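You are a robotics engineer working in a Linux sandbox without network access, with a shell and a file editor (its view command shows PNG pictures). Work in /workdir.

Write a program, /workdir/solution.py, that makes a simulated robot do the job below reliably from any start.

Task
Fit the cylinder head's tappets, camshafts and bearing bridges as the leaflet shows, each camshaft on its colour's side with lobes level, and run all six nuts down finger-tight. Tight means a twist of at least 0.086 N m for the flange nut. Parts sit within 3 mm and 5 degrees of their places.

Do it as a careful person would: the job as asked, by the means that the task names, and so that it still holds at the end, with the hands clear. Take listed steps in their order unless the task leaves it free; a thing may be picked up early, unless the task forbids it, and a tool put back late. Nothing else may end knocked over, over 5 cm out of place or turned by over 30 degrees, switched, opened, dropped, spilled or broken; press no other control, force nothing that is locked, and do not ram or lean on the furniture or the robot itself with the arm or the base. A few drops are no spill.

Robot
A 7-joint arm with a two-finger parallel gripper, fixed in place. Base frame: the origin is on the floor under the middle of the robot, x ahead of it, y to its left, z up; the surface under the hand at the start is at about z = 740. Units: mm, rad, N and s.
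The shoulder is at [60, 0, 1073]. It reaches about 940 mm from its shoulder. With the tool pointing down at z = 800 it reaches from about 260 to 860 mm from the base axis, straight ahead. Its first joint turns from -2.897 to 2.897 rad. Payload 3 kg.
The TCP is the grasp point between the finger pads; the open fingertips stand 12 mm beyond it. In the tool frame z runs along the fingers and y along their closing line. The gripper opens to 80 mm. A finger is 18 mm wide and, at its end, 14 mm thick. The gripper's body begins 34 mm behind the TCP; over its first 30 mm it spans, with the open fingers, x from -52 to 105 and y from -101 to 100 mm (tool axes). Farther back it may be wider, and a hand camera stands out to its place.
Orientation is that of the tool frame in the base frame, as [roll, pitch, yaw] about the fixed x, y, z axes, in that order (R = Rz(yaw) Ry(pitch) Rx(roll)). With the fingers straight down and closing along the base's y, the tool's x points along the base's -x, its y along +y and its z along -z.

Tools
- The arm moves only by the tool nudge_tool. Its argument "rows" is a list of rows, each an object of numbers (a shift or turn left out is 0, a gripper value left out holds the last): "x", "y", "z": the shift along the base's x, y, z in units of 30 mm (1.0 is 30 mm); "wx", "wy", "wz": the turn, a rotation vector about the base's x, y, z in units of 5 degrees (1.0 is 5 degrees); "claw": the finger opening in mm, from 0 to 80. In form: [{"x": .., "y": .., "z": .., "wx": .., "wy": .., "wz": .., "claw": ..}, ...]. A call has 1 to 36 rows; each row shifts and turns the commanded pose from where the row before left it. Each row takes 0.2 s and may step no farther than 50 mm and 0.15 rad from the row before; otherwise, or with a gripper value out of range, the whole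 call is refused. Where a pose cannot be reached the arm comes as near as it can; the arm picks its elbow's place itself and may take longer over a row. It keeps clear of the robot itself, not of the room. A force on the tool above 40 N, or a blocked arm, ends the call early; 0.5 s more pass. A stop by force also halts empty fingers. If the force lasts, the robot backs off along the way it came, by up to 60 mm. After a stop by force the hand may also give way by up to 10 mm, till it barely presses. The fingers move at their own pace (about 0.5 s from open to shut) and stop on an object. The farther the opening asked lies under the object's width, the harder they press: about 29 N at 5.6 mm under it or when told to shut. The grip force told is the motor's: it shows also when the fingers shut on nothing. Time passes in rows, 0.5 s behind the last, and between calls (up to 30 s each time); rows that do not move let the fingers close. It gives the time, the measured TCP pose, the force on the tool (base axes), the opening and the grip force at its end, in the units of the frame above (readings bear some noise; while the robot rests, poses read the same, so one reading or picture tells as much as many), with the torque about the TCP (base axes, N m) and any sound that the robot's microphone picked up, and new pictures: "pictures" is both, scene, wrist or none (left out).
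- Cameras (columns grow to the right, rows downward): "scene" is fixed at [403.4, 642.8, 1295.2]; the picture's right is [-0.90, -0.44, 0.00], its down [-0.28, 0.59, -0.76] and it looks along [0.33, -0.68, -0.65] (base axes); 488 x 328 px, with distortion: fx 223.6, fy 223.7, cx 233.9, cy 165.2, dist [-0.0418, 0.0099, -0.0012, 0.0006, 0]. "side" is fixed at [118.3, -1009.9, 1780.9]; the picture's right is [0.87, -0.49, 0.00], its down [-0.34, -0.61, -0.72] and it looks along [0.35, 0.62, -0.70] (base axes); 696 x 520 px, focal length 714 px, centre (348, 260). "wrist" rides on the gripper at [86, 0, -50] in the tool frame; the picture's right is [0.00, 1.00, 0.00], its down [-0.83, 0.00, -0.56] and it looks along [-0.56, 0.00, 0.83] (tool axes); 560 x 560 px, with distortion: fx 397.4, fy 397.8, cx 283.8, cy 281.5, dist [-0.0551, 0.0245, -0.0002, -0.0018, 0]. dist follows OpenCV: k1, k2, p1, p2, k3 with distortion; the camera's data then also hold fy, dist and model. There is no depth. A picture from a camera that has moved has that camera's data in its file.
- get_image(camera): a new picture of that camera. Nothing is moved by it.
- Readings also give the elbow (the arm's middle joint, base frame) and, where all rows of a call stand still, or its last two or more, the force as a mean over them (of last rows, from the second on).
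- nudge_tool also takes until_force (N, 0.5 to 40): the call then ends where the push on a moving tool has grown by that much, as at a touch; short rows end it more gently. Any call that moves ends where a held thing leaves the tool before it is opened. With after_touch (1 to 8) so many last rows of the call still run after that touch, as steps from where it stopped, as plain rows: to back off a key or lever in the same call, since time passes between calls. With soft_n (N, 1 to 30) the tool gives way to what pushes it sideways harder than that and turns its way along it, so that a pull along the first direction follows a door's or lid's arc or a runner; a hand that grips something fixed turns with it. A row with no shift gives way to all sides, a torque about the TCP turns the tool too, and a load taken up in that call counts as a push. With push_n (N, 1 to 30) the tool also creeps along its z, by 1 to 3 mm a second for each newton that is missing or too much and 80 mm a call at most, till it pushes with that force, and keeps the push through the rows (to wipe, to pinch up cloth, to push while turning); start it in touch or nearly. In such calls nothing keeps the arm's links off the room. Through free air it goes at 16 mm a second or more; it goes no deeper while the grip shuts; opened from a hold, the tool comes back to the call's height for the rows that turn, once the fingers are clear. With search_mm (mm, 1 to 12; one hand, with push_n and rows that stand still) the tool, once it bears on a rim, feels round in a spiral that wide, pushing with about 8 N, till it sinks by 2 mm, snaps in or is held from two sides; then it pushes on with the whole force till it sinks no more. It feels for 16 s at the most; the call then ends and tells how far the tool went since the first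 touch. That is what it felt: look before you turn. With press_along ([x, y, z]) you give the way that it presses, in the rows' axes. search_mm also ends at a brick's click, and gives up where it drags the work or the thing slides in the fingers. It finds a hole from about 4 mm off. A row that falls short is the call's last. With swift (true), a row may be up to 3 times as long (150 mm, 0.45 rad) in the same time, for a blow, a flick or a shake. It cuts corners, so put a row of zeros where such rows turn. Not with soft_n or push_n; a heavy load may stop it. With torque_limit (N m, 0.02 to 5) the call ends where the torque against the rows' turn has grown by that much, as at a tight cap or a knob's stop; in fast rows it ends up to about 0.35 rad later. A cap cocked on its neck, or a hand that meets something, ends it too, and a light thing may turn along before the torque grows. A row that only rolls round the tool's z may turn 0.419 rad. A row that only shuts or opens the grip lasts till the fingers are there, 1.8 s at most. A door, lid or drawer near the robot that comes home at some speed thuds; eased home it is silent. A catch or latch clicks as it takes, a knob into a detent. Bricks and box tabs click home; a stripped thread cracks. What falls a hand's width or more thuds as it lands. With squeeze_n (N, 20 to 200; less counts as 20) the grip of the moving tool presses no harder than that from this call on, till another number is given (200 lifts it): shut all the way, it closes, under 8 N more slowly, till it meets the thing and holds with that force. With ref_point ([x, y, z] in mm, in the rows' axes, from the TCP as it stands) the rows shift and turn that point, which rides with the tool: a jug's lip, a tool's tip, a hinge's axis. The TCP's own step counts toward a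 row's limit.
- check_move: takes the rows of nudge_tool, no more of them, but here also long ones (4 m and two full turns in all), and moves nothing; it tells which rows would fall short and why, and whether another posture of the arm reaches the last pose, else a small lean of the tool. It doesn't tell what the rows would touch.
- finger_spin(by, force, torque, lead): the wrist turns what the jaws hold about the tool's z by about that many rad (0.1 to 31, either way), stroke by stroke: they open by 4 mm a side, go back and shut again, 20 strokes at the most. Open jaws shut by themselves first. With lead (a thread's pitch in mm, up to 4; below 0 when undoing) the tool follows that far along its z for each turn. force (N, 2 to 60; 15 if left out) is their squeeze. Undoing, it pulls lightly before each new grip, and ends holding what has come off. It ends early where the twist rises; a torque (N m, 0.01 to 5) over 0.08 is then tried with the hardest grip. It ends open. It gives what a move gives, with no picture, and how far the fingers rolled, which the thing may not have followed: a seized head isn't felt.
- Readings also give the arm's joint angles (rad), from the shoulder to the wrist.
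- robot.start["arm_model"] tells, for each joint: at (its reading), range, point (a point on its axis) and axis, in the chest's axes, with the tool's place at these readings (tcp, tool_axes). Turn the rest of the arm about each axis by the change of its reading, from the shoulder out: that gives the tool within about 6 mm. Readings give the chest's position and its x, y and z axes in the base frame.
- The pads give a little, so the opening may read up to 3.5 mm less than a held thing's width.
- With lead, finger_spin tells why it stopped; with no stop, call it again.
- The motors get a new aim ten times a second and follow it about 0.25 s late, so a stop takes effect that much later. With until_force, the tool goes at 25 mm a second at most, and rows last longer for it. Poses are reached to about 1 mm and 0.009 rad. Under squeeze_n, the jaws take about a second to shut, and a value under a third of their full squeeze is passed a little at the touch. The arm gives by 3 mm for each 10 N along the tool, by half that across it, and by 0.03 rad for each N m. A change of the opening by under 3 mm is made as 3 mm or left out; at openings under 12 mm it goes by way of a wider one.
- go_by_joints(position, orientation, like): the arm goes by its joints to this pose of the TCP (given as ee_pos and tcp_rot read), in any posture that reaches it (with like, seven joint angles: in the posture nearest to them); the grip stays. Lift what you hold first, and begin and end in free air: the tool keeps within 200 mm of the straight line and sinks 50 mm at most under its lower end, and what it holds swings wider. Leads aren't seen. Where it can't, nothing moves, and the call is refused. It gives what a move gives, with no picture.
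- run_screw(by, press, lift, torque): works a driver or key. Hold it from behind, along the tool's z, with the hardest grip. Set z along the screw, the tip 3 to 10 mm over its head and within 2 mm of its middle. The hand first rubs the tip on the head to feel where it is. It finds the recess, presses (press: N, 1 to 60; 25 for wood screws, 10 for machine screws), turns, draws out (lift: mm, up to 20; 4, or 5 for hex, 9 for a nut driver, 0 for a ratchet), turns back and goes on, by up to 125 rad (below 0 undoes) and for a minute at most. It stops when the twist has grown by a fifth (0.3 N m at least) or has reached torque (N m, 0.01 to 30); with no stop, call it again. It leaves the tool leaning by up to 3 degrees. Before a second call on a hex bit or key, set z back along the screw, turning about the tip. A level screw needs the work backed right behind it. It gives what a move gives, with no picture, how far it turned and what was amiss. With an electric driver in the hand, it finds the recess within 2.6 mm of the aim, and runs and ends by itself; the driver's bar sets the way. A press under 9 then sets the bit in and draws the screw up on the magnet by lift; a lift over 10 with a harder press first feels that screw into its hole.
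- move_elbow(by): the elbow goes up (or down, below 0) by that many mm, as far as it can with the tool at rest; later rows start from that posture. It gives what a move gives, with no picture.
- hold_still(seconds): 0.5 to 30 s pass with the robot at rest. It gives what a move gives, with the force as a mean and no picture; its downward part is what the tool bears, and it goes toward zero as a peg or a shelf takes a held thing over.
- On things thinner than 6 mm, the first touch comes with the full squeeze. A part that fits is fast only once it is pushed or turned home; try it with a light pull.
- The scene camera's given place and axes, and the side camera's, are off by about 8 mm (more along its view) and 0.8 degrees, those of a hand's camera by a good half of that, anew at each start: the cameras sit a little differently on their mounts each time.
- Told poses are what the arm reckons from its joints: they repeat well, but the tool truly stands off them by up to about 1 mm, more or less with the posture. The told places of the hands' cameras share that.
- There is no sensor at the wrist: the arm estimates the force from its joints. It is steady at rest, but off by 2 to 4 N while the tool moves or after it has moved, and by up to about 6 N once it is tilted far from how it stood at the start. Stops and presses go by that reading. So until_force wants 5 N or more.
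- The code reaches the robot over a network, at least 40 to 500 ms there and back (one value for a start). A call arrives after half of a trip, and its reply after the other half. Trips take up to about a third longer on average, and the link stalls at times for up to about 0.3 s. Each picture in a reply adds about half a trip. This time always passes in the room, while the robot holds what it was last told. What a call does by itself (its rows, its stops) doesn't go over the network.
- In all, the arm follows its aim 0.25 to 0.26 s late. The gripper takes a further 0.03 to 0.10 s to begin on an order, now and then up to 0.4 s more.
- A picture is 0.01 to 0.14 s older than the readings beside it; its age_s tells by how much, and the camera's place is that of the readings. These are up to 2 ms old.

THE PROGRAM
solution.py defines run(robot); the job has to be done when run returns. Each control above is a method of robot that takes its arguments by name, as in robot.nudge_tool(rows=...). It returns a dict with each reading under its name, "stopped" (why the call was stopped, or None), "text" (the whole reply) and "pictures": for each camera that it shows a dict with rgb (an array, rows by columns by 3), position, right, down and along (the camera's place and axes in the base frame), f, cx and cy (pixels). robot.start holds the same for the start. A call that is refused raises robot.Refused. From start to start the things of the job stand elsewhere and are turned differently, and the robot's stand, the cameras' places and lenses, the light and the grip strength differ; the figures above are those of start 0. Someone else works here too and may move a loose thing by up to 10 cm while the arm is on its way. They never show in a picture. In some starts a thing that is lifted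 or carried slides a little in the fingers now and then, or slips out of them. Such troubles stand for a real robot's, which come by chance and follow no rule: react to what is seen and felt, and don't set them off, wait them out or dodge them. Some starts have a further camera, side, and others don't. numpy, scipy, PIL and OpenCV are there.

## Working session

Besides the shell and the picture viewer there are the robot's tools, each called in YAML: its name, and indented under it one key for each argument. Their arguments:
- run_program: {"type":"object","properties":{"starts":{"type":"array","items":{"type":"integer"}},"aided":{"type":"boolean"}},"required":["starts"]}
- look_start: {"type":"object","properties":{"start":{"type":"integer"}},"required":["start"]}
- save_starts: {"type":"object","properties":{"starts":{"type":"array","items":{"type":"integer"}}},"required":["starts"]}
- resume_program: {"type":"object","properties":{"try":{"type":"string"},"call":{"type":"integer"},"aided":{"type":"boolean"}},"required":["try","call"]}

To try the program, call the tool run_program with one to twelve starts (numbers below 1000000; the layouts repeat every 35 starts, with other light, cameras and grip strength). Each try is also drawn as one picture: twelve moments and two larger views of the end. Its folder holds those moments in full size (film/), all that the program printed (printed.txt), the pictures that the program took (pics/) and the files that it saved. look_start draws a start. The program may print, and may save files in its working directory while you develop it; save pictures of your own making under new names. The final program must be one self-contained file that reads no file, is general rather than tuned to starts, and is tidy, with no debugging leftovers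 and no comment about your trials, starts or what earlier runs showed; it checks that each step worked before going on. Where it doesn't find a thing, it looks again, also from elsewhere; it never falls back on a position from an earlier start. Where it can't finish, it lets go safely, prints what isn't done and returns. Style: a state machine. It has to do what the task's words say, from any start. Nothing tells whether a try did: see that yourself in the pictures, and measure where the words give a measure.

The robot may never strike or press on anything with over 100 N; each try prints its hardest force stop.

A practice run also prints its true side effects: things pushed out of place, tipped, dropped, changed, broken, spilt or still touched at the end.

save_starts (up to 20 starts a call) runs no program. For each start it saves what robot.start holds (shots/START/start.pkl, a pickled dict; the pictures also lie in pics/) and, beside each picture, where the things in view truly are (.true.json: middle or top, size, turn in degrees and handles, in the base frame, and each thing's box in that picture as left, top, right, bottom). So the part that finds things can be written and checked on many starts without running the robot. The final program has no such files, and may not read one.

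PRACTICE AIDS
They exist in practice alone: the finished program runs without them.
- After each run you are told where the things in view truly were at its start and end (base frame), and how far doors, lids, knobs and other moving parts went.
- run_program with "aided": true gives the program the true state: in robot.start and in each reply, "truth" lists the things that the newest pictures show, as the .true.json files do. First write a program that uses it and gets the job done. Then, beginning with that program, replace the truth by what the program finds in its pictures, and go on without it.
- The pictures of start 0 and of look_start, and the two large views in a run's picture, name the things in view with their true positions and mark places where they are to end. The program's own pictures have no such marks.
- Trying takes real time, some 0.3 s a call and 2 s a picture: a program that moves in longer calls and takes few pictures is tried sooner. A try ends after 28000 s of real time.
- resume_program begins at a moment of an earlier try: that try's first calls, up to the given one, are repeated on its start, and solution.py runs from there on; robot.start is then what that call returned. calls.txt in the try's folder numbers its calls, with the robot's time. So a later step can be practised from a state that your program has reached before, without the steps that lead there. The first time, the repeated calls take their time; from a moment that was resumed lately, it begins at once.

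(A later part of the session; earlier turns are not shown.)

```bash
cd /workdir && cat src/f_bench.py
```

```text
# ---------------------------------------------------------------- what is known of the bench, and planning on it

HOME = 2.4, 3.5    # a part within so many mm and degrees of its seat counts as being in it


class Bench:
    """The head, the parts and the other things as they were last seen."""

    FRONT = -175    # how far in front of the head's middle parts may be put

    def __init__(self, arm, head):
        self.arm, self.head = arm, head
        self.seats = leaflet_seats()
        self.loose, self.others, self.racks = [], [], {}
        self.shunned = []    # tool poses at which something has gone wrong
        self.missed = []     # (kind, place) where a part wasn't seen or gripped as expected

    @property
    def level(self):
        return at(self.head)[2] - 100

    def wanted(self, kind):
        return sum(seat.kind is kind and not seat.filled for seat in self.seats)

    def next_seats(self):
        """The empty seats of the first step of the leaflet that isn't done."""
        empty = [seat for seat in self.seats if not seat.filled]
        return [seat for seat in empty if seat.step == empty[0].step]

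    def misses(self, part):
        return sum(kind is part.kind and norm(place - at(part.pose)) < 10 for kind, place in self.missed)

    def likeliest(self, parts):
        return sorted((part for part in parts if self.misses(part) < 5), key=lambda part: 0.25 * self.misses(part) - part.score)

    def candidates(self, kind):
        return self.likeliest(part for part in self.loose if part.kind is kind)[:self.wanted(kind)]

    def lacks(self, kind):
        return len(self.candidates(kind)) < self.wanted(kind)

    def fitted(self, but=None):
        """The head with what is in it, as (shape, pose) pairs."""
        return [(HEAD, self.head)] + [(seat.kind.shape, self.head @ seat.pose)
                                      for seat in self.seats if seat.filled and seat is not but]

    def way_out(self, body):
        """The shortest level shift that brings a part's points out from under the head and the sprockets."""
        roof = Terrain([corners for shape, pose in self.fitted() for corners in corners_of(shape.solids, pose)])
        ways = carried(shift(*-at(self.head)) @ self.head, [X, -X, Y, -Y])
        steps = (length * way for length in range(0, 50, 5) for way in ways if body[:, 2].min() < TABLE + 20)
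        return next((step for step in steps if roof.height(body + step, 2).max() < TABLE + 20), 0 * Z)

    def terrain(self, but=None, near=None):
        placed = self.fitted() + [(part.kind.shape, part.pose) for part in self.loose if part is not but]
        if near is not None:
            placed = placed[:1] + [(shape, pose) for shape, pose in placed[1:] if norm(at(pose) - near) < shape.radius + 280]
        racks = [body for pose in self.racks.values() for body in corners_of(RACK, pose)]
        return Terrain(self.others + racks + [body for shape, pose in placed for body in corners_of(shape.solids, pose)])

    def update(self, views, centre, half):
        """Replaces what was known of the loose parts in a square by what the pictures show there."""
        blinds = [carried(self.head, HEAD_BULK)]
        found, gone = [], []
        fixed = Terrain([body for body in self.others if body[:, 2].max() > self.level + 60] + blinds)
        for kind in (kind for kind in KINDS if views and self.wanted(kind)):
            plan = Plan(views, (*centre[:2], self.level + kind.rest + kind.face), half, kind.step, blinds)
            gone += [part for part in self.loose if part.kind is kind and not part.fallen
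                     and plan.covers(at(part.pose), kind.shape.radius / 2)]
            for score, pose in plan.seek(kind.shape, shift(z=self.level + kind.rest), kind.yaws, self.wanted(kind) + 4):
                if score > kind.score and fixed.height(at(pose)) < self.level + 5:
                    found.append(Part(kind, pose, score))
        gone = [part for part in gone
                if not any(new.kind is part.kind and norm(at(new.pose) - at(part.pose)) < 13 for new in found)]
        self.loose = [part for part in self.loose if part not in gone]
        for part in sorted(found, key=lambda part: -part.score - part.kind.shape.radius / 60):
            if not any(overlap(part, other) for other in self.loose):
                self.loose.append(part)
        self.refine(views, [part for part in self.loose if part in found])
        for kind in CAMSHAFT_KINDS.values():
            for part in self.candidates(kind):
                self.racks.setdefault(kind, part.pose)

    def refine(self, views, parts):
        for part in parts:
            kind = part.kind
            part.pose[2, 3] = self.level + kind.rest
            part.pose = fit(kind.shape, part.pose, views, (3, 3, 0, 0, 0, kind.slew), (4, 3, 2, 2), self.fitted())[0]

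    def places(self, kind, centre, half, step):
        """The points in a square on which a fallen part, or a mark of a long one, may rest."""
        grid = np.mgrid[-half:half:step, -half:half:step, 0:1].reshape(3, -1).T + centre
        x, y, _ = carried(inv(self.head), grid).T
        terrain = self.terrain()
        grid = grid[(np.abs(x) < 600) & (np.abs(y) < 320) & (Terrain(self.others).height(grid) < TABLE + 1)]
        if not kind.long:
            layers = [(grid, terrain.height(grid, berth)) for berth in (0, 8)]
        else:
            layers = [(grid[z < terrain.height(grid, 100) + 20], z) for z in np.arange(TABLE, TABLE + 190, 7)]
        places = np.unique(np.concatenate([np.c_[cells[:, :2], z + 0 * cells[:, 2]] for cells, z in layers]), axis=0)
        for shape, pose in self.fitted() + [(part.kind.shape, part.pose) for part in self.loose]:
            if shape.radius < 30:
                places = places[norm(places - at(pose), axis=1) > shape.radius]
        return places

    def strays(self, kind, views, centre, half, lead=None):
        """Seeks a part that isn't where it is thought to be, and may lie in any way. Returns the likeliest few.

        `lead` is a pose that has been seen from afar, and that the pictures now show from close by.
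        """
        if not views:
            return []
        fine = lead is not None
        step = kind.step * (0.6 if fine and not kind.long else 1)
        covers = self.fitted()
        found = sorted(sweep(kind.stances, self.places(kind, centre, half, 1.4 * step), views, step, covers), key=lambda f: -f[0])
        if kind.long:
            found = paired(kind, found)
        found += [(1 if fine else 0.6, shift(z=height) @ self.head @ seat.pose)
                  for seat in self.seats for height in np.arange(0, kind.entry, 4)
                  if seat.kind is kind and not seat.filled and norm((at(self.head @ seat.pose) - centre)[:2]) < half]
        found += [(0.8, lead)] * fine
        parts = []
        for score, pose in found:
            freedom = (3, 3, 3, 0.2, 0.03, 0.03) if kind.long else (2, 2, 2, 0.1, 0.1, 0.1)
            pose, quality = fit(kind.shape, pose, views, freedom, (6, 4, 3, 2, 2), covers)
            parts.append(Part(kind, pose, 2 * quality + score, quality, fallen=True))
        known = [part.pose for part in self.loose if part.kind is kind]
        known += [pose for shape, pose in covers if shape is kind.shape]
        distinct = []
        for part in self.likeliest(parts):
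            if all(norm(at(part.pose) - at(pose)) > 12 for pose in known):
                known.append(part.pose)
                distinct.append(part)
        return [part for part in distinct[:6] if part.score > 1.2]

    def adopt(self, part):
        """Takes note of a part that has been measured: either it has gone home in a seat, or it is loose."""
        kind = part.kind
        for seat in self.seats:
            off = inv(self.head @ seat.pose) @ part.pose
            if seat.kind is kind and not seat.filled and kind.is_in(shift(z=-at(off)[2]) @ off, 3.5, 10):
                part.seat = seat
                seat.filled = kind is not NUT_KIND and kind.is_in(off, *HOME)
        settled = kind.settled(part.pose, self.level)
        if alike(part.pose, settled, 2.5, 3 * DEG if kind.long else 8 * DEG):
            part.pose, part.fallen = settled, settled[2, 2] < 0.9
        if not (part.seat and part.seat.filled):
            self.loose.append(part)

    def effort(self, tool, terrain, opening):
        """What speaks against a tool pose: the arm's strain and the nearness of things. Infinite if it won't do."""
        strain = self.arm.strain(tool)
        if strain == np.inf or self.arm.stretch(shift(z=50) @ tool) < self.arm.SHORTEST - 26:
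            return np.inf
        points = self.arm.bulk(tool, hand_points(opening))
        fines = ((0, np.inf), (2, 4), (4, 2), (6, 1), (10, 0.4))
        strain += 3 * sum(alike(tool, other, 25, 12 * DEG) for other in self.shunned)
        return strain + next((fine for berth, fine in fines if terrain.headroom(points, berth) < 0.5), 0)

    def holds(self, kind, pose, grasp, terrain, opening):
        """The (effort, tool pose) pairs of a grasp on a part, one for each of its like poses that will do."""
        turns = heading(pose[2]) + np.arange(0, 360, 15) * DEG if grasp.slack else kind.turns
        tools = [pose @ turn(angle * Z) @ grasp.tool for angle in turns]
        level = min(abs(tool[2, 1]) for tool in tools) + 0.15
        holds = [(self.effort(tool, terrain, opening), tool) for tool in tools
                 if tool[2, 2] < -np.cos(56 * DEG) and abs(tool[2, 1]) < level]
        return [hold for hold in holds if hold[0] < np.inf]

    def easiest(self, holds, near):
        twist = self.arm.twist(near)
        return min(((effort + 0.2 * abs(self.arm.twist(tool) - twist), tool) for effort, tool in holds),
                   key=lambda hold: hold[0], default=(np.inf, None))

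    def pick(self, part, grasp, terrain):
        effort, tool = self.easiest(self.holds(part.kind, part.pose, grasp, terrain, part.kind.to_take(grasp)), self.arm.aim)
        if part.fallen and tool is not None:
            effort += 0.3 * lean_cost(np.arccos(min(1, -tool[2, 2])) / DEG)
        return effort + grasp.cost + 0.5 * (self.misses(part) + (not part.measured)), tool

    def direct_move(self, parts, seats):
        """The easiest move that brings one of the parts straight to one of the seats, or None."""
        round_head = self.terrain(near=at(self.head))

        @cache
        def placings(seat, grasp):
            raised = shift(z=seat.kind.drop) @ self.head @ seat.pose
            return self.holds(seat.kind, raised, grasp, round_head, seat.kind.to_leave(grasp))

        best, least = None, np.inf
        for part in parts:
            terrain = self.terrain(but=part, near=at(part.pose))
            use = 'roll' if part.seat and part.kind.rolls_in_seat and not part.fallen else 'fit'
            for grasp in part.kind.grasps:
                if grasp.use != use or grasp.cost >= least:
                    continue
                cost, pick = self.pick(part, grasp, terrain)
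                for order, seat in enumerate(seats):
                    if seat.kind is part.kind and part.seat in (None, seat) and cost < least:
                        effort, place = self.easiest(placings(seat, grasp), pick)
                        total = cost + 0.5 * effort + 0.3 * order
                        if total < least:
                            best, least = Move(total, part, grasp, pick, shift(z=-seat.kind.drop) @ place, seat), total
        return best

    def easy_at(self, kind, pose, terrain, tilt=0):
        """Whether a part at a pose can well be taken upright or, if it is tilted, be turned nearer to upright."""
        righting = (grasp for grasp in kind.grasps + kind.rescues if grasp.tilt <= max(0, tilt - 16) and grasp.tilt > tilt - 100)
        grasps = righting if tilt else kind.grasps[:1]
        return any(effort < 1.5 for grasp in grasps for effort, _ in self.holds(kind, pose, grasp, terrain, kind.to_take(grasp)))

    def clear(self, body, terrain, berth):
        """Whether a part's points are over a free stretch of the bench."""
        return terrain.height(body, berth).max() < TABLE + 1 and carried(inv(self.head), body)[:, 1].min() > self.FRONT - 45

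    def set_aside(self, part, grasp, pick, terrain):
        """The tool's pose that puts a part down at the nearest clear and easy place, or None."""
        kind = part.kind
        rest = shift(z=kind.rest) if grasp.rest is None else grasp.rest
        spots = carried(self.head, lattice(range(-385, 386, 35), range(self.FRONT + 35, 106, 35), [-100]))
        for _, place in self.missed:
            spots = spots[norm(spots - place, axis=1) > 30]
        for spot in spots[np.argsort(norm(spots - at(part.pose), axis=1))]:
            poses = [flat(*spot, yaw * DEG) @ rest for yaw in range(0, 360, 30)]
            for pose in sorted(poses, key=lambda pose: abs(self.arm.twist(pose @ grasp.tool) - self.arm.twist(pick))):
                if (self.clear(carried(pose, kind.shape.skin), terrain, 30 if part.fallen else 14)
                        and self.effort(pose @ grasp.tool, terrain, kind.to_leave(grasp)) < 1.5
                        and self.easy_at(kind, kind.settled(pose, self.level) if grasp.slack else pose, terrain, grasp.tilt)):
                    return pose @ grasp.tool
        return None

    def slid(self, part, grasp, pick, terrain):
        """The tool's pose that drags or pushes a part along the bench till it can be taken by its middle, or None."""
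        kind = part.kind
        outwards = unit((at(pick) - at(part.pose)) * [1, 1, 0])
        body = carried(part.pose, kind.shape.skin)
        ways = [(180, 0)] if grasp.use == 'push' else [
            (slant, veer) for veer in (0, 0.35, -0.35, 0.7, -0.7) for slant in (0, 25, -25, 50, -50, 80, -80, 110, -110)]
        for slant, veer in ways:
            way = carried(turn(slant * DEG * Z), outwards)
            for length in range(10, 170, 10):
                step = shift(*way * length) @ turn(veer * length * DEG * Z, at(pick))
                if (terrain.height(carried(step, body)).max() > TABLE + 1
                        or at(inv(self.head) @ step @ part.pose)[1] < self.FRONT
                        or self.effort(step @ pick, terrain, kind.to_leave(grasp)) == np.inf):
                    break
                if self.easy_at(kind, step @ part.pose, terrain):
                    return step @ pick
        return None

    def wipe(self, part, terrain):
        """The easiest move that draws a small part from the head with the shut fingertips on its top, or None."""
        def remoteness(point):
            return (np.abs(carried(inv(self.head), point)[:2]) - (109, 88)).max()

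        body = carried(part.pose, part.kind.shape.skin)
        top = np.r_[at(part.pose)[:2], body[:, 2].max() + 1]
        moves = []
        for yaw, pitch, beyond in product(range(0, 360, 15), (58, 48, -30), (0.4, 0.2, 0)):
            lean = hand(heading(self.head[:, 0]) + yaw * DEG, pitch * DEG)
            way = unit(lean[:3, 2] * (-1, -1, 0))
            pick = shift(*top - beyond * part.kind.width / 2 * way) @ lean @ shift(np.copysign(9.5, pitch), 0, -12)
            place, gain = shift(*45 * way) @ pick, remoteness(top + 45 * way) - remoteness(top)
            if gain > 20 and terrain.height(body + 25 * way).max() < min(TABLE + 20, body[:, 2].min() + 3):
                cost = 30 - 4 * beyond - gain / 15 + self.effort(pick, terrain, 0) + self.effort(place, terrain, 0)
                moves.append(Move(cost, part, Grasp(inv(part.pose) @ pick, cost, 'wipe'), pick, place))
        return min((move for move in moves if move.cost < np.inf), key=lambda move: move.cost, default=None)

    def move_aside(self, part):
        """The easiest move that brings a part to where it can be taken upright, or nearer to that; else None."""
        kind, terrain = part.kind, self.terrain(but=part)
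        if not (part.fallen or part.seat) and (kind in CAMSHAFT_KINDS.values() or self.easy_at(kind, part.pose, terrain)):
            return None
        grasps = kind.rescues if kind in CAMSHAFT_KINDS.values() else kind.grasps + (kind.rescues if part.fallen else [])
        picks = sorted(((*self.pick(part, grasp, terrain), grasp) for grasp in grasps), key=lambda pick: pick[0])
        for cost, pick, grasp in picks[:12]:
            if cost < np.inf:
                place = (self.slid if grasp.use in ('drag', 'push') else self.set_aside)(part, grasp, pick, terrain)
                if place is not None:
                    return Move(cost + 5, part, grasp, pick, place)
        return None if kind.long else self.wipe(part, terrain)

    def rescue(self):
        """A move that takes a bridge off the studs, or from where the sprockets are going to overhang it; or None."""
        shafts = [(seat.kind.shape, self.head @ seat.pose) for seat in self.seats if seat.kind in CAMSHAFT_KINDS.values()]
        later = Terrain([body for shape, pose in self.fitted() + shafts for body in corners_of(shape.solids, pose)])
        for part in self.candidates(BRIDGE_KIND):
            if part.seat or all(self.pick(part, grasp, later)[0] > 6 for grasp in BRIDGE_KIND.grasps if grasp.use == 'fit'):
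                if move := self.move_aside(part):
                    return move
        return None

    def move_for(self, parts, seats):
        moves = [self.direct_move(parts, seats)]
        if moves[0] is None or moves[0].cost > 7:
            moves += [self.move_aside(part) for part in parts if part.seat is None]
        return min(filter(None, moves), key=lambda move: move.cost, default=None)

    def best_move(self, seats):
        """The easiest move that fills one of the seats, or else prepares for that; None if there is none."""
        parts = [part for kind in dict.fromkeys(seat.kind for seat in seats) for part in self.candidates(kind)]
        return ((self.rescue() if seats[0].kind in CAMSHAFT_KINDS.values() else None)
                or self.move_for([part for part in parts if part.fallen], seats)
                or self.move_for([part for part in parts if not part.fallen], seats))

    def viewpoints(self, target, distance, pitches, twist, lowest, aside):
        """Tool poses from which the hand camera sees a target, best first: near the given twist and first pitch."""
        terrain, options = self.terrain(), []
        for yaw in np.arange(0, 360, 15) * DEG:
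            for (order, pitch), farther in product(enumerate(pitches), (0, 70, 140) if distance < 300 else (0,)):
                camera = hand(yaw, pitch * DEG) @ MOUNT
                eye = target + aside * camera[:3, 0] - (distance + farther) * unit(camera[:3, 2] - 0.07 * camera[:3, 1])
                tool = shift(*(eye - at(camera))) @ hand(yaw, pitch * DEG)
                points = self.arm.bulk(tool, hand_points(80))
                if terrain.headroom(points, 14) > 15 and points[:, 2].min() > lowest:
                    cost = (self.arm.strain(tool) + 0.5 * order + 0.8 * abs(self.arm.twist(tool) - twist)
                            + farther / 200 + 3 * (not terrain.in_sight(target, eye)))
                    options.append((cost, len(options), tool))
        return [tool for cost, _, tool in sorted(options) if cost < np.inf]


def overlap(part, other):
    """Whether two parts would take the same place."""
    def within(a, b):
        below = carried(inv(b.pose), (at(a.pose) - 100 * Z)[None])
        return b.kind.shape.hides(below, carried(inv(b.pose), at(a.pose) + 200 * Z), 5)[0]

    return within(part, other) or within(other, part)


def paired(kind, marks):
    """The (score, pose) pairs of a long part that go with the best pairs among the (score, pose) pairs of its marks."""
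    span, pairs = norm(kind.marks[1] - kind.marks[0]), []
    for (one, first), (other, second) in product(marks, marks):
        way = at(second) - at(first)
        along = unit(way * [1, 1, 0])
        if abs(norm(way) - span) < 9 and min(abs(along @ first[:3, 1]), abs(along @ second[:3, 1])) > 0.9:
            pairs.append(((one + other) / 2, at(first), at(second)))
    best = []
    for score, *ends in sorted(pairs, key=lambda pair: -pair[0]):
        if len(best) < max(4, 12 // len(kind.rolls)) and all(norm(np.subtract(ends, others)) > 15 for _, *others in best):
            best.append((score, *ends))
    return [(score, pose) for score, *ends in best for pose in kind.through(*ends)]
```

```bash
cd /workdir && cat src/g_job.py
```

```text
# ---------------------------------------------------------------- the job

class State(Enum):
    FIND_HEAD = auto()
    CALIBRATE = auto()
    SURVEY = auto()
    CHOOSE = auto()
    APPROACH = auto()
    GRASP = auto()
    SLIDE = auto()
    WIPE = auto()
    CARRY = auto()
    SET_DOWN = auto()
    ALIGN = auto()
    INSERT = auto()
    FASTEN = auto()
    UNDO = auto()
    LEVEL = auto()
    VERIFY = auto()
    INSPECT = auto()
    PUT_BACK = auto()
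    LOOK_AGAIN = auto()
    SEARCH = auto()
    EXAMINE = auto()
    WITHDRAW = auto()
    DONE = auto()


ABOVE_ALL = TABLE + 305    # the hand stays higher than this until it has seen what stands on the bench
TORQUE = 0.14              # N m, to which the nuts are run down
THREAD, RUN = 1.25, 7.5    # the studs' pitch, and how far a nut goes down on them
SURVEYED = ((300, 80), (260, -130), (100, 270), (-120, 270), (-260, 110), (-320, -100))


class Job:
    """The state machine. Each state has a method of its name, which returns the next state."""

    def __init__(self, robot):
        self.robot, self.arm = robot, Arm(robot)
        self.correction = np.eye(4)
        self.bench = self.move = None
        self.head_views = []
        self.step = None                     # of the leaflet
        self.leads = []                      # where a fallen part may lie
        self.searches = self.setbacks = 0    # since a part was last fitted

    def run(self):
        state = State.FIND_HEAD
        while state is not State.DONE:
            note('==', state.name)  #dev
            try:
                state = getattr(self, state.name.lower())()
            except self.robot.Refused as refusal:
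                print(f'The robot refused a call: {refusal}')
                self.arm.aim = self.arm.measured()
                state = State.DONE if state is State.WITHDRAW else State.WITHDRAW

    # ------------------------------------------------------------ seeing and moving

    def look(self):
        return View(self.robot.get_image(camera='wrist')['pictures']['wrist'], self.arm.opening, self.correction)

    def holds(self):
        return self.arm.reply['gripper_force'] > 5 and self.arm.opening > 9

    def travel(self, goal, opening=None, then=()):
        """Takes the hand, and what it holds, to a pose from which it can go on through the poses `then`."""
        arm, terrain = self.arm, self.bench.terrain()
        points = hand_points(round(max(arm.opening, opening or 0)))
        if self.holds():
            points = np.r_[points, carried(self.move.held, self.move.part.kind.shape.skin)]
        arm.unfold(terrain, points)
        if arm.skewed() and not self.holds():
            arm.square_up(terrain, points)
            note('squared', arm.reply['joint angles'])  #dev
        way = arm.route(goal, terrain, points)
        if way is None or not arm.reaches(way + list(then)):
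            note('no way', way is None, at(goal), np.array(attitude(goal)) / DEG, arm.stretch(goal), arm.twist(goal), arm.reply['joint angles'])  #dev
            return False
        if len(way) > 1 and terrain.headroom(arm.bulk(goal, points), 6) < 0:    # it ends close beside something
            return arm.follow(way[:-1], claw=opening) and arm.feel(goal, 10, 5, 0) < 3
        return arm.follow(way, claw=opening)

    def look_at(self, target, distance, pitches, twist=None, lowest=0.0, aside=0.0):
        """A list with one picture of a target, or an empty one if the arm can't get there."""
        twist = self.arm.twist(self.arm.aim) if twist is None else twist * DEG
        for tool in self.bench.viewpoints(target, distance, pitches, twist, lowest, aside)[:12:2]:
            if self.travel(tool, 80):
                return [self.look()]
        return []

    def look_round(self, target, distance, pitches, lowest):
        """Pictures of a target from three sides."""
        nearest = np.copysign(115, self.arm.twist(self.arm.aim))
        return [view for twist in (nearest, 0, -nearest) for view in self.look_at(target, distance, pitches, twist, lowest)]

    def measure_held(self, view):
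        """Finds how the part sits in the fingers, if the picture shows that well."""
        move, kind = self.move, self.move.part.kind
        starts = twists(x=(0, -3, 3), z=(0, -3, 3, 7), pitch=(0, -7, 7, -14, 14) if kind.long else (0,))
        pose, quality = best_fit(kind.shape, view.tool @ move.held, [view], kind.sway, starts, (), view.tool, 0.012)
        note('held', kind.name, f'q{quality:.2f}', six(inv(view.tool) @ pose @ move.grasp.tool), 'w', self.arm.opening)  #dev
        keep('held', view, [(kind.shape, pose)], prior=view.tool @ move.held)  #dev
        if quality > kind.sure and not move.grasp.slack:
            move.held = inv(view.tool) @ pose

    def head_in(self, view, covers):
        """The head's pose as a picture shows it. This takes out the arm's error in its present posture."""
        head = self.bench.head
        pose, quality = fit(HEAD, head, [view], (1, 1, 0.7, 0, 0, 0.002), CLOSING_IN, covers + self.bench.fitted()[1:])
        note('head', f'q{quality:.2f}', six(inv(head) @ pose))  #dev
        return pose if quality > 0.3 and alike(pose, head, 3.5, 0.02) else head

    def seen_in(self, seat):
        """Looks at a seat. Returns the pose of what is in it relative to the seat, or None if that doesn't show."""
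        bench, kind, view = self.bench, seat.kind, self.look()
        seated = self.head_in(view, [(kind.shape, bench.head @ seat.pose)]) @ seat.pose
        starts = twists(z=(0, 3, 6), roll=(0, -8, 8, -16, 16) if kind.rolls_in_seat else (0,),
                        yaw=(0, -20, 20) if kind is NUT_KIND else (0,))
        pose, quality = best_fit(kind.shape, seated, [view], kind.rattle, starts, bench.fitted(but=seat))
        note('verify', kind.name, f'q{quality:.2f}', six(inv(seated) @ pose), tilts())  #dev
        keep('verify', view, [(kind.shape, pose)], prior=seated)  #dev
        return inv(seated) @ pose if quality > kind.sure else None

    def gap(self):
        """How high the tool is over where it has the part in its place."""
        return at(self.arm.measured())[2] - at(self.move.place)[2]

    def let_go(self):
        """Opens the fingers and draws them off along their faces, so that they don't hook the part."""
        move, arm, kind = self.move, self.arm, self.move.part.kind
        arm.grip(kind.to_leave(move.grasp))
        across = arm.aim[:3, 1]
        off = shift(*20 * unit(Z - across[2] * across)) @ arm.aim
        arm.follow([off, shift(z=kind.peek) @ arm.aim], 15)

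    def lost(self):
        """The part is no longer in the fingers, and it isn't known how it lies."""
        part = self.move.part
        part.pose, part.fallen = self.arm.aim @ self.move.held, True
        self.step = None
        note('LOST', part.kind.name, at(inv(self.bench.head) @ part.pose))  #dev
        return State.LOOK_AGAIN

    def missed(self):
        """The part wasn't seen or gripped as expected."""
        part = self.move.part
        part.fallen |= self.bench.misses(part) > 0
        self.bench.missed.append((part.kind, at(part.pose)))
        note('MISSED', part.kind.name, at(inv(self.bench.head) @ part.pose))  #dev
        return State.LOOK_AGAIN

    # ------------------------------------------------------------ finding the things

    def find_head(self):
        def sighting(view, centre=(200, 0, DECK), half=750, step=4):
            found = Plan([view], centre, half, step).seek(HEAD, shift(z=DECK), np.arange(0, 360, 6) * DEG, 1)
            return found[0] if found else (0, shift(500, 0, DECK))

        def guesses():
            views = [View(picture, self.arm.opening if camera == 'wrist' else None)
                     for camera, picture in self.robot.start['pictures'].items()]
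            yield from sorted(map(sighting, views), key=lambda found: -found[0])
            for bearing in (0, 45, 90, -45, -90):
                for view in self.look_at(carried(turn(bearing * DEG * Z), (560, 0, DECK)), 450, (26, 18, 10), 0, ABOVE_ALL):
                    yield sighting(view)

        for score, guess in guesses():
            self.bench = Bench(self.arm, guess)
            for view in self.look_at(at(guess), 380, (30, 22, 14), -120, ABOVE_ALL) if score > 0.4 else ():
                note('guess', score, at(guess))  #dev
                score, self.bench.head = sighting(view, at(guess), 260, 3)
                note('seen', score, at(self.bench.head))  #dev
                if score > 0.6:
                    return State.CALIBRATE
        print('The cylinder head was not found.')
        return State.WITHDRAW

    def calibrate(self):
        head = self.bench.head
        for twist, aside, pitches in ((-130, 95, (30, 22, 14)), (-70, -95, (14, 22, 30)), (0, 0, (34, 26, 18)),
                                      (70, 95, (14, 22, 30)), (130, -95, (30, 22, 14))):
            self.head_views += self.look_at(at(head), 325, pitches, twist, ABOVE_ALL, aside)
        if len(self.head_views) < 3:
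            return State.WITHDRAW
        self.bench.head, self.correction = calibrate(reconcile(head, self.head_views), [], self.head_views, CLOSING_IN)
        note('cal', six(self.bench.head), six(self.correction))  #dev
        return State.SURVEY

    def survey(self):
        bench = self.bench
        views = [view for x, y in SURVEYED
                 for view in self.look_at(carried(bench.head, (x, y, -90)), 430, (32, 24, 16, 8), None, ABOVE_ALL)]
        bench.others = corners_of(other_things(self.head_views + views, bench.head), bench.head)
        bench.update(views, at(bench.head), 540)
        marks = [(kind.shape, part.pose) for kind in TAPPET_KINDS.values() for part in bench.candidates(kind)]
        bench.head, self.correction = calibrate(bench.head, marks, self.head_views + views, (6, 5, 4, 3, 3, 2, 2, 2, 1.5))
        note('cal', six(bench.head), six(self.correction))  #dev
        bench.refine(views, bench.loose)
        for view in self.head_views: keep('cal', view, [(HEAD, bench.head)])  #dev
        for view in views: keep('survey', view, [(p.kind.shape, p.pose) for p in bench.loose], head=bench.head, others=bench.others)  #dev
        inventory(bench)  #dev
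        return State.CHOOSE

    # ------------------------------------------------------------ taking a part

    def choose(self):
        seats = self.bench.next_seats()
        if not seats or seats[0].step != self.step:
            return State.INSPECT
        seats = [seat for seat in seats if seat.failures < 6]
        if not seats or self.setbacks > 14:
            return State.WITHDRAW
        self.move = self.bench.best_move(seats)
        if self.move is None:
            return State.SEARCH if self.searches < 3 else State.WITHDRAW
        m = self.move; note('move', m.part.kind.name, at(inv(self.bench.head) @ m.part.pose), m.grasp.use, f'c{m.cost:.1f}', np.array(attitude(m.pick)) / DEG, '->', at(m.seat.pose) if m.seat else f'aside {m.grasp.tilt} {at(inv(self.bench.head) @ m.goal)}', np.array(attitude(inv(self.bench.head) @ m.place)) / DEG)  #dev
        return State.APPROACH

    def approach(self):
        move, bench = self.move, self.bench
        part, kind = move.part, move.part.kind
        if not self.travel(shift(z=kind.peek) @ move.pick, kind.to_take(move.grasp), [move.pick]):
            bench.shunned.append(move.pick)
            self.setbacks += 0.5
            return State.LOOK_AGAIN if self.arm.reply['stopped'] else State.CHOOSE
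        if move.grasp.use == 'wipe':
            return State.WIPE
        view = self.look()
        starts = twists(x=(0, -3, 3), y=(0, -3, 3), yaw=(0, 20, -20) if kind is NUT_KIND and not part.fallen else (0,))
        if part.fallen:
            pivot, freedom = shift(*at(part.pose)), (2, 2, 0.5, 0.01, 0.01, 0.03)
        else:
            pivot, freedom = part.pose, (3, 3, 0.7 * (not part.measured), 0.04 * kind.rolls_in_seat, 0, kind.slew)
        pose, quality = best_fit(kind.shape, part.pose, [view], freedom, starts, bench.fitted(), pivot)
        note('peek', f'q{quality:.2f}', six(inv(part.pose) @ pose))  #dev
        keep('peek', view, [(kind.shape, pose)], prior=part.pose)  #dev
        if quality < kind.sure * (0.6 if part.fallen else 1):
            return self.missed()
        as_planned = part.measured or alike(pose, part.pose, 3, 4 * DEG)
        move.pick = pose @ inv(part.pose) @ move.pick
        part.pose, part.measured = pose, True
        return State.GRASP if as_planned else State.CHOOSE

    def grasp(self):
        move, arm = self.move, self.arm
        part, kind = move.part, move.part.kind
        over = shift(z=kind.peek) @ move.pick
        arm.follow([over])
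        short = arm.feel(move.pick, 8, 5, 2.5)
        note('down', short, six(inv(move.pick) @ arm.measured()))  #dev
        if short < 2.5:
            arm.settle(move.pick)
            note('settled', six(inv(move.pick) @ arm.measured()))  #dev
            if move.grasp.use == 'push':
                return State.SLIDE
            arm.grip(0)
            note('grip', arm.opening, arm.reply['gripper_force'])  #dev
            if self.holds() and abs(arm.opening - kind.width - move.grasp.bulge) < 2.5 + move.grasp.slack:
                self.bench.loose.remove(part)
                move.held = shift(*at(inv(arm.measured()) @ move.pick) * (1, 0, 1)) @ move.held
                if kind is NUT_KIND and part.seat:
                    return State.FASTEN
                return {'drag': State.SLIDE, 'roll': State.LEVEL}.get(move.grasp.use, State.CARRY)
            arm.grip(kind.to_take(move.grasp))
        arm.follow([over], 15)
        self.bench.shunned.append(move.pick)
        return self.missed()

    def slide(self):
        move, arm = self.move, self.arm
        arm.feel(move.place, 12, 5, 10)
        move.part.pose = arm.aim @ move.held
        if move.grasp.use == 'push':
            arm.follow([shift(*4 * unit(at(move.pick) - at(move.place))) @ arm.aim])
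        self.let_go()
        return State.LOOK_AGAIN

    def wipe(self):
        move, arm = self.move, self.arm
        if arm.feel(move.pick, 8, 5, 4) < 4:
            arm.press(7)
            note('pressed', at(arm.measured()) - at(move.pick), arm.reply['force'])  #dev
            arm.follow([move.place @ inv(move.pick) @ arm.aim], 4, push_n=7, press_along=[0, 0, -1])
            note('wiped', at(arm.measured()) - at(move.place), arm.reply['force'])  #dev
        self.bench.shunned.append(move.pick)
        move.part.pose, move.part.fallen = move.goal, True
        arm.rise(move.part.kind.peek, 15)
        return State.LOOK_AGAIN

    def carry(self):
        move, arm, kind = self.move, self.arm, self.move.part.kind
        out = self.bench.way_out(carried(arm.aim @ move.held, kind.shape.skin))
        if out.any():
            note('draw out', out)  #dev
            arm.feel(shift(*out + 5 * Z) @ arm.aim, 10, 5, 50)
        arm.rise(kind.peek - 15, 10)
        if not self.holds():
            return self.lost()
        self.measure_held(self.look())
        goal = move.goal @ inv(move.held)
        arrived = self.travel(shift(z=kind.entry + 7 if move.seat else 20) @ goal, then=[goal])
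        if not self.holds():
            return self.lost()
        if not arrived:
            self.bench.shunned.append(move.place)
            return State.PUT_BACK
        return State.ALIGN if move.seat else State.SET_DOWN

    def set_down(self):
        move, arm, part = self.move, self.arm, self.move.part
        self.measure_held(self.look())
        place = move.goal @ inv(move.held)
        arm.follow([shift(z=20) @ place], 15)
        if self.holds():
            arm.feel(shift(z=-2) @ place, 6, 2, 5)
        note('set down', six(inv(place) @ arm.measured()), arm.reply['force'])  #dev
        if not self.holds():
            return self.lost()
        self.let_go()
        self.setbacks += 1
        part.pose, part.measured = move.goal, False
        if part.fallen:
            self.leads = [part]
            return State.EXAMINE
        self.bench.loose.append(part)
        return State.CHOOSE

    # ------------------------------------------------------------ fitting it

    def align(self):
        move, arm, kind = self.move, self.arm, self.move.part.kind
        for _ in range(4):
            view = self.look()
            self.measure_held(view)
            head = self.head_in(view, [(kind.shape, view.tool @ move.held)])
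            move.place = head @ inv(self.bench.head) @ move.goal @ inv(move.held)
            wanted = shift(z=kind.entry + 7) @ move.place
            error = wanted @ inv(view.tool)
            aside = norm((carried(error, at(view.tool @ move.held)) - at(view.tool @ move.held))[:2])
            note('align', six(inv(view.tool) @ wanted), aside)  #dev
            keep('align', view, [(HEAD, head), (kind.shape, view.tool @ move.held)], head=self.bench.head)  #dev
            move.bias = arm.aim @ inv(view.tool)
            if aside < 0.6 and norm(turn_of(error)) < 0.012:
                break
            arm.follow([move.bias @ wanted], 10)
            if not self.holds():
                return self.lost()
        return State.INSERT

    def insert(self):
        move, arm, kind = self.move, self.arm, self.move.part.kind
        arm.feel(shift(z=kind.drop or -2) @ move.bias @ move.place, kind.push, 2, 4.5)
        note('insert', 'gap', self.gap(), six(inv(move.place) @ arm.measured()), arm.reply['force'])  #dev
        if self.gap() > kind.lodged and self.holds():
            arm.press(8, search_mm=3)
            note('search', 'gap', self.gap(), six(inv(move.place) @ arm.measured()), arm.reply['stopped'])  #dev
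        if self.gap() > kind.lodged and self.holds():
            keep('stuck', self.look(), [])  #dev
            move.seat.failures += 1
            arm.follow([shift(z=kind.entry + 7) @ move.place], 10)
            if not self.holds():
                return self.lost()
            return State.ALIGN if move.seat.failures % 3 else State.PUT_BACK
        if kind is NUT_KIND:
            return State.FASTEN if self.holds() else self.lost()
        self.let_go()
        return State.VERIFY

    def fasten(self):
        move, arm, height = self.move, self.arm, RUN
        move.place, move.held = move.place @ move.held @ move.grasp.tool, inv(move.grasp.tool)
        if move.part.seat:    # it was found on its stud
            height = np.clip(at(move.part.pose)[2] - at(move.goal)[2], 0, RUN)
            move.place, move.part.seat = shift(z=-height) @ move.pick, None
        arm.grip(NUT_KIND.to_leave(move.grasp))
        for _ in range(6):
            over_stud = shift(*at(move.place) + height * Z) @ hand(attitude(arm.aim)[0])
            arm.follow([over_stud], 5)
            arm.settle(over_stud)
            rolled = arm.spin(by=31, force=20, torque=TORQUE, lead=THREAD)
            height = max(0, height - rolled * THREAD / (2 * np.pi))
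            note('spin', f'rolled {rolled:.1f} left {height:.1f} gap', self.gap(), six(inv(move.place) @ arm.measured())[:18], arm.reply['stopped'])  #dev
            if 'twist' in (arm.reply['stopped'] or ''):
                if height > 3.5:
                    break
                arm.rise(NUT_KIND.peek, 15)
                return State.VERIFY
        return State.UNDO

    def undo(self):
        """Takes off a nut that has jammed before it was down, or that doesn't get tight."""
        move, arm = self.move, self.arm
        move.seat.failures += 1
        for _ in range(3):
            rolled = arm.spin(by=-31, force=20, lead=-THREAD)
            note('undo', rolled, 'gap', self.gap(), arm.opening, arm.reply['gripper_force'], arm.reply['stopped'])  #dev
            if self.holds():
                move.goal = flat(*at(move.goal), heading((arm.aim @ move.held)[:, 0]))
                arm.rise(NUT_KIND.entry, 10)
                break
        return State.ALIGN if self.holds() else self.lost()

    def level(self):
        """Rolls a camshaft in its seat till its lobes are level."""
        move, arm = self.move, self.arm
        self.measure_held(self.look())
        shaft = arm.measured() @ move.held
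        roll = turn_of(inv(move.goal) @ shaft)[0]
        note('level', roll / DEG, tilts())  #dev
        arm.follow([turn(-roll * move.goal[:3, 0], at(shaft)) @ arm.aim])
        self.let_go()
        return State.VERIFY

    def verify(self):
        seat = self.move.seat
        off = self.seen_in(seat)
        if off is None or not seat.kind.is_in(off, *HOME):
            seat.failures += 1
            return self.lost()
        seat.filled = True
        self.searches = self.setbacks = 0
        return State.CHOOSE

    def inspect(self):
        """Checks the camshafts after each step of the leaflet and after a mishap, as either may disturb them."""
        bench = self.bench
        bridged = bench.wanted(BRIDGE_KIND) < len(WALLS)
        for seat in bench.seats:
            kind, seated = seat.kind, bench.head @ seat.pose
            over = (shift(z=kind.peek) @ seated @ grasp.tool for grasp in kind.grasps if grasp.use == 'roll')
            if seat.filled and any(self.travel(tool, kind.width + kind.play) for tool in over):
                off = self.seen_in(seat)
                if (off is None or not kind.is_in(off, *HOME)) and not bridged and seat.failures < 4:
                    seat.filled, seat.failures = False, seat.failures + 1
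                    self.leads, self.step = [Part(kind, seated, fallen=True)], None
                    return State.EXAMINE
                if off is not None and abs(turn_of(off)[0]) > (2.7 + 0.4 * seat.failures) * DEG:
                    seat.filled, seat.failures = False, seat.failures + 1
                    bench.loose.append(Part(kind, seated @ off, score=3, seat=seat))
        seats = bench.next_seats()
        if seats and seats[0].step > LAST_STEP:  #dev
            return State.WITHDRAW  #dev
        if not seats:
            return State.WITHDRAW
        self.step = seats[0].step
        return State.CHOOSE

    # ------------------------------------------------------------ when a part isn't where it should be

    def put_back(self):
        move, part = self.move, self.move.part
        move.seat, move.goal, part.fallen = None, move.pick @ inv(move.grasp.tool), True
        if not self.travel(shift(z=20) @ move.goal @ inv(move.held)):
            now = self.arm.aim @ move.held
            move.goal = shift(z=-self.bench.terrain().headroom(carried(now, part.kind.shape.skin), 0)) @ now
        return State.SET_DOWN if self.holds() else self.lost()

    def look_again(self):
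        bench, part, kind = self.bench, self.move.part, self.move.part.kind
        self.setbacks += 1
        spot = np.r_[at(part.pose)[:2], bench.level + 15]
        lowest = DECK + 60 + kind.shape.radius
        if part.fallen:
            self.arm.grip(max(self.arm.opening, kind.width + 6))
            self.arm.rise(max(0.0, lowest + 20 - at(self.arm.aim)[2]), 20)
        views = self.look_round(spot, 300 + 1.3 * kind.shape.radius, (24, 16, 32, 8), lowest)
        known = bench.loose = [other for other in bench.loose if other is not part]
        bench.update(views, spot, 260)
        if part.fallen:    # what has newly turned up of its kind may lie in any way
            bench.loose = [new for new in bench.loose
                           if new.kind is not kind or any(norm(at(new.pose) - at(old.pose)) < 8 for old in known)]
        self.leads = [part] if part.fallen and bench.misses(part) else []
        if part.fallen or bench.lacks(kind):
            self.leads += bench.strays(kind, views, spot, 220)
        for view in views: keep('again', view, [(p.kind.shape, p.pose) for p in bench.loose + self.leads[:1]], **snapshot(self, kind, spot))  #dev
        inventory(bench, self.leads)  #dev
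        return State.EXAMINE if part.fallen or self.leads else State.CHOOSE

    def search(self):
        bench = self.bench
        self.searches += 1
        twist = 100 * np.cos(2 * self.searches)
        views = [view for x, y in SURVEYED + ((0, -170), (0, 0))
                 for view in self.look_at(carried(bench.head, (x, 0.8 * y, -90)), 430, (16, 24, 8, 32), twist, ABOVE_ALL)]
        bench.update(views, at(bench.head), 540)
        kinds = dict.fromkeys(seat.kind for seat in bench.next_seats())
        self.leads = [lead for kind in kinds if bench.lacks(kind) for lead in bench.strays(kind, views, at(bench.head), 480)]
        for view in views: keep('search', view, [(p.kind.shape, p.pose) for p in bench.loose + self.leads[:1]], **snapshot(self, list(kinds)[0], at(bench.head)))  #dev
        inventory(bench, self.leads)  #dev
        return State.EXAMINE

    def examine(self):
        if not self.leads:
            return State.CHOOSE if self.searches else State.SEARCH
        bench, lead = self.bench, self.leads.pop(0)
        kind, radius = lead.kind, lead.kind.shape.radius
        bench.loose.append(lead)
        views = self.look_round(at(lead.pose), 150 + 1.1 * radius, (4, 14, 24, 34), (DECK + 60 + radius / 2) * kind.long)
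        bench.loose.remove(lead)
        found = bench.strays(kind, views, at(lead.pose), 25 + radius, lead.pose)
        note('examined', ' | '.join(f'q{p.quality:.2f} s{p.score:.2f} {at(inv(bench.head) @ p.pose)} t{np.arccos(p.pose[2, 2]) / DEG:.0f}' for p in found))  #dev
        for view in views: keep('examine', view, [(p.kind.shape, p.pose) for p in found[:1]], **snapshot(self, kind, at(lead.pose)))  #dev
        if not found or found[0].score < kind.certain:
            bench.missed.append((kind, at(lead.pose)))
            return State.EXAMINE
        bench.adopt(found[0])
        return State.CHOOSE

    # ------------------------------------------------------------ the end

    def withdraw(self):
        arm = self.arm
        if self.holds():
            arm.feel(shift(z=TABLE - at(arm.aim)[2]) @ arm.aim, 8, 5, 0)
            self.let_go()
        arm.rise(max(0.0, ABOVE_ALL + 30 - at(arm.aim)[2]))
        for seat in self.bench.seats:
            if not seat.filled:
                print(f'Not done: the {seat.kind.name} at {at(seat.pose)[:2]} mm from the middle of the head.')
        return State.DONE


def run(robot):
    watch(robot)  #dev
    Job(robot).run()
```

```bash
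cd /workdir && cat src/d_arm.py
```

```text
# ---------------------------------------------------------------- the arm and the room round it

DOWN = turn(np.pi * Y)


def hand(yaw, pitch=0.0, roll=0.0):
    """The tool pointing down with its camera looking towards yaw. A positive pitch lifts the camera's side."""
    return turn(yaw * Z) @ turn(np.array([roll, pitch, 0])) @ DOWN


def attitude(pose):
    """Yaw, pitch and roll of a tool pose, as `hand` takes them."""
    upright = pose @ DOWN
    quaternion = Rotation.from_matrix(upright[:3, :3]).as_quat()
    yaw = 2 * np.arctan2(quaternion[2], quaternion[3])
    roll, pitch, _ = turn_of(turn(-yaw * Z) @ upright)
    return wrap(yaw), pitch, roll


WRIST_JOINT = skin([Prism(ring(70, corners=12), -60, 0)], 12)


@cache
def hand_points(opening):
    fingers, body, wrist = hand_shape(opening)
    return np.r_[skin(fingers, 4), skin(body, 8), skin(wrist, 12)]


class Terrain:
    """How high things stand at each place on the bench."""

    CELL = 2.0

    def __init__(self, bodies):
        """`bodies` are the corners of convex bodies."""
        spread = np.concatenate(bodies or [X[None]])[:, :2]
        self.origin = spread.min(0) - 30
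        self.heights = np.full(((np.ptp(spread, axis=0) + 60) / self.CELL).astype(int), TABLE - 1, np.float32)
        self.grown = {0: self.heights}
        layers = []
        for corners in bodies:
            levels = np.linspace(corners[:, 2].mean(), corners[:, 2].max(), 6)
            layers += [(top, corners[corners[:, 2] >= bottom]) for bottom, top in zip([0, *levels[1:-1]], levels[1:])]
        for top, corners in sorted(layers, key=lambda layer: layer[0]):
            outline = cv2.convexHull(np.ascontiguousarray(self.cells(corners)[:, ::-1]))
            cv2.fillConvexPoly(self.heights, outline, float(top))

    def cells(self, points):
        cells = np.rint((points[..., :2] - self.origin) / self.CELL).astype(np.int32)
        return np.clip(cells, 0, np.array(self.heights.shape, np.int32) - 1)

    def height(self, points, berth=0):
        if berth not in self.grown:
            disc = cv2.getStructuringElement(cv2.MORPH_ELLIPSE, (2 * int(berth / self.CELL) + 1,) * 2)
            self.grown[berth] = cv2.dilate(self.heights, disc)
        cells = self.cells(points)
        return self.grown[berth][cells[..., 0], cells[..., 1]]

    def headroom(self, points, berth):
        """How far points could sink before they come onto something that is within `berth` sideways."""
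        return (points[:, 2] - self.height(points, berth)).min()

    def in_sight(self, point, eye):
        line = point + np.linspace(0, 1, 150)[1:, None] * (eye - point)
        return self.headroom(line[norm(line - point, axis=1) > 22], 2) > 0


class Arm:
    """Moves the tool between poses and keeps the pose last asked for."""

    LONGEST, SHORTEST = 714, 222

    def __init__(self, robot):
        self.robot, self.reply = robot, robot.start
        self.shoulder = (np.array(robot.start['chest position'])
                         + np.array(robot.start['arm_model']['point'][0]) @ np.array(robot.start['chest axes']))
        self.aim = self.measured()

    def measured(self):
        rotation = Rotation.from_euler('xyz', self.reply['tcp_rot'])
        return shift(*self.reply['ee_pos']) @ turn(rotation.as_rotvec())

    @property
    def opening(self):
        return self.reply['gripper_width']

    def twist(self, pose):
        """How far the last joint is from the middle of its range at a pose."""
        return wrap(attitude(pose)[0] - heading(at(pose) - self.shoulder) - 45 * DEG)

    def wrist(self, pose):
        """Where the forearm ends at a pose."""
        axis = pose[:3, 2]
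        behind = at(pose) - 207 * axis
        return behind + 88 * unit(np.cross(axis, np.cross(self.shoulder - behind, axis)))

    def stretch(self, pose, rising=False):
        """How far the wrist is from the shoulder at a pose, or how near it comes as the tool rises from there."""
        way = self.wrist(pose) - self.shoulder
        return norm(way[:2] if rising and way[2] < 0 else way)

    def bulk(self, pose, points):
        """The tool's `points` at a pose, with those of the wrist joint."""
        return np.r_[carried(pose, points), self.wrist(pose) + WRIST_JOINT]

    def strain(self, pose):
        """0 at an easy pose, growing towards the arm's limits, and infinite beyond them."""
        stretch, twist = self.stretch(pose), abs(self.twist(pose))
        if not self.SHORTEST < stretch < self.LONGEST or twist > 148 * DEG:
            return np.inf
        return (max(0, stretch - self.LONGEST + 25) / 25 + max(0, self.SHORTEST + 60 - stretch) / 60
                + max(0, twist / DEG - 120) / 28)

    @staticmethod
    def rows(start, poses, stride, swing):
        rows = []
        for pose in poses:
            way, rotation = at(pose) - at(start), turn_of(pose @ inv(start))
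            count = int(max(norm(way) / stride, norm(rotation) / swing)) + 1
            steps = np.r_[way / 30, rotation / (5 * DEG)] / count
            rows += [dict(zip(('x', 'y', 'z', 'wx', 'wy', 'wz'), map(float, steps))) for _ in range(count)]
            start = pose
        return rows

    def reaches(self, poses):
        """Asks the robot whether it can go through these poses."""
        poses = poses[::-(1 + len(poses) // 30)][::-1]
        return not self.robot.check_move(rows=self.rows(self.aim, poses, 4000, 1.5)).get('would fall short')

    def follow(self, poses, stride=30, claw=None, **options):
        """Goes through poses by rows of at most `stride`. Returns whether it came to the last one."""
        rows = self.rows(self.aim, poses, stride, 0.145)
        if claw is not None:
            rows[0]['claw'] = float(claw)
        self.aim = poses[-1]
        for first in range(0, len(rows), 36):
            self.reply = self.robot.nudge_tool(rows=rows[first:first + 36], **options)
            if self.reply['stopped']:
                break
        there = self.measured()
        if self.reply['stopped'] or not alike(there, self.aim, 6, 0.04):
            self.aim = there
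            return False
        return True

    def feel(self, goal, force, stride, enough):
        """Goes straight to a pose, or till it touches something. Returns how far short of the pose it stays.

        A touch farther off than `enough` is tried again, as the arm's estimate of the force may err.
        """
        short = norm(at(goal) - at(self.aim))
        for _ in range(3):
            if self.follow([goal], stride, until_force=force):
                return 0.0
            before, short = short, norm(at(goal) - at(self.aim))
            if short < enough or before - short < 1.5 or 'left the tool' in (self.reply['stopped'] or ''):
                break
        return short

    def settle(self, goal):
        """Takes out what the tool has stayed off a pose, unless something is in the way."""
        error = at(goal) - at(self.measured())
        if norm(error) > 0.8:
            self.follow([shift(*error) @ self.aim], 2, until_force=6)

    def rise(self, height, stride=30, **options):
        return self.follow([shift(z=height) @ self.aim], stride, **options)

    def grip(self, opening):
        self.reply = self.robot.nudge_tool(rows=[{'claw': float(opening)}])
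        return self.opening

    def press(self, force, **options):
        self.reply = self.robot.nudge_tool(rows=[{'z': 0.0}] * 5, push_n=force, press_along=[0, 0, -1], **options)
        self.aim = self.measured()

    def spin(self, **options):
        """Turns what is between the fingers, stroke by stroke. Returns how far they have rolled."""
        self.reply = self.robot.finger_spin(**options)
        self.aim = self.measured()
        return self.reply['fingers rolled']

    def skewed(self):
        """Whether the elbow has drifted so far to one side that it hampers the arm."""
        return abs(self.reply['joint angles'][2]) > 0.8

    def unfold(self, terrain, points):
        """Leans and shifts the hand away from the robot's body, while it is too near to rise past the shoulder."""
        for _ in range(3):
            if self.stretch(self.aim, rising=True) > self.SHORTEST - 10:
                return
            out = unit((at(self.aim) - self.shoulder) * (1, 1, 0))
            side = np.cross(Z, out)
            steps = (shift(*20 * way) @ turn(lean * DEG * side, at(self.aim)) @ self.aim
                     for lean in (9, 0) for way in (out, 0 * out, side, -side, -Z))
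            clear = (pose for pose in steps if terrain.headroom(self.bulk(pose, points), 4) > 3 and self.reaches([pose]))
            for pose in islice(clear, 1):
                self.follow([pose], 10)

    def square_up(self, terrain, points):
        """Goes up into free air, and there brings the elbow back over the line from the shoulder to the hand."""
        for bearing in heading(at(self.aim) - self.shoulder) + np.array([0, -0.6, 0.6, -1.1, 1.1]):
            free = flat(*self.shoulder[:2], TABLE + 450, bearing) @ shift(450) @ hand(45 * DEG)
            way = self.route(free, terrain, points)
            if way and self.reaches(way) and self.follow(way):
                posture = [float(wrap(bearing)), 0.0, 0.0, 2.0, 0.0, 1.1, -45 * DEG]
                with suppress(self.robot.Refused):
                    self.reply = self.robot.go_by_joints(
                        position=self.reply['ee_pos'], orientation=self.reply['tcp_rot'], like=posture)
                    self.aim = self.measured()
                return

    def route(self, goal, terrain, points):
        """A way to a goal on which `points` (in the tool's frame) keep clear of the terrain, or None."""
        def spread(pose):
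            out = at(pose) - self.shoulder
            return np.array([norm(out[:2]), heading(out), at(pose)[2], self.twist(pose), *attitude(pose)[1:]])

        def gathered(radius, bearing, z, twist, pitch, roll):
            position = self.shoulder + radius * np.array([np.cos(bearing), np.sin(bearing), 0])
            return shift(*position[:2], z) @ hand(twist + bearing + 45 * DEG, pitch, roll)

        first, last = spread(self.aim), spread(goal)
        wound = -self.reply['joint angles'][6] - 45 * DEG
        first[3] = wound + wrap(first[3] - wound)
        change = np.abs(last - first)
        length = norm(at(goal) - at(self.aim)) + 120 * (change[1] + change[3:].sum())
        shares = np.linspace(0, 1, 3 + int(length / 10))[:, None]
        least, ways = min(self.SHORTEST, self.stretch(self.aim), self.stretch(goal)) - 15, []
        for inward in (0, 70, 150, -70):
            way = first + shares * (last - first)
            way[:, 0] -= inward * np.sin(np.pi * shares[:, 0])
            berths = np.where(np.minimum(shares, 1 - shares)[:, 0] * length < 15, 4, 14)
            way[:, 2] += [max(0, 12 - terrain.headroom(self.bulk(gathered(*stop), points), berth))
                          for stop, berth in zip(way, berths)]
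            slopes = 1.2 * length * np.abs(shares - shares.T)
            way[:, 2] = (ndimage.maximum_filter1d(way[:, 2], 3) - slopes).max(1)
            poses = [gathered(*stop) for stop in way]
            if all(least < self.stretch(pose) < self.LONGEST + 4 for pose in poses):
                ways.append((way[:, 2].max() + abs(inward), inward, poses))
                if way[:, 2].max() < max(first[2], last[2]) + 60:
                    break
        return self.thinned(min(ways)[2] + [goal]) if ways else None

    def thinned(self, poses):
        """Leaves out the poses that lie on the straight way between their neighbours."""
        track = np.array([np.r_[at(pose), 100 * pose[:3, 0], 100 * pose[:3, 2]] for pose in [self.aim] + poses])
        kept, start = [], 0
        for end in range(2, len(track)):
            chord, between = track[end] - track[start], track[start + 1:end] - track[start]
            aside = between - np.clip(between @ chord / (chord @ chord + 1e-9), 0, 1)[:, None] * chord
            if norm(aside, axis=1).max() > 3:
                start = end - 1
                kept.append(poses[start - 1])
        return kept + poses[-1:]
```

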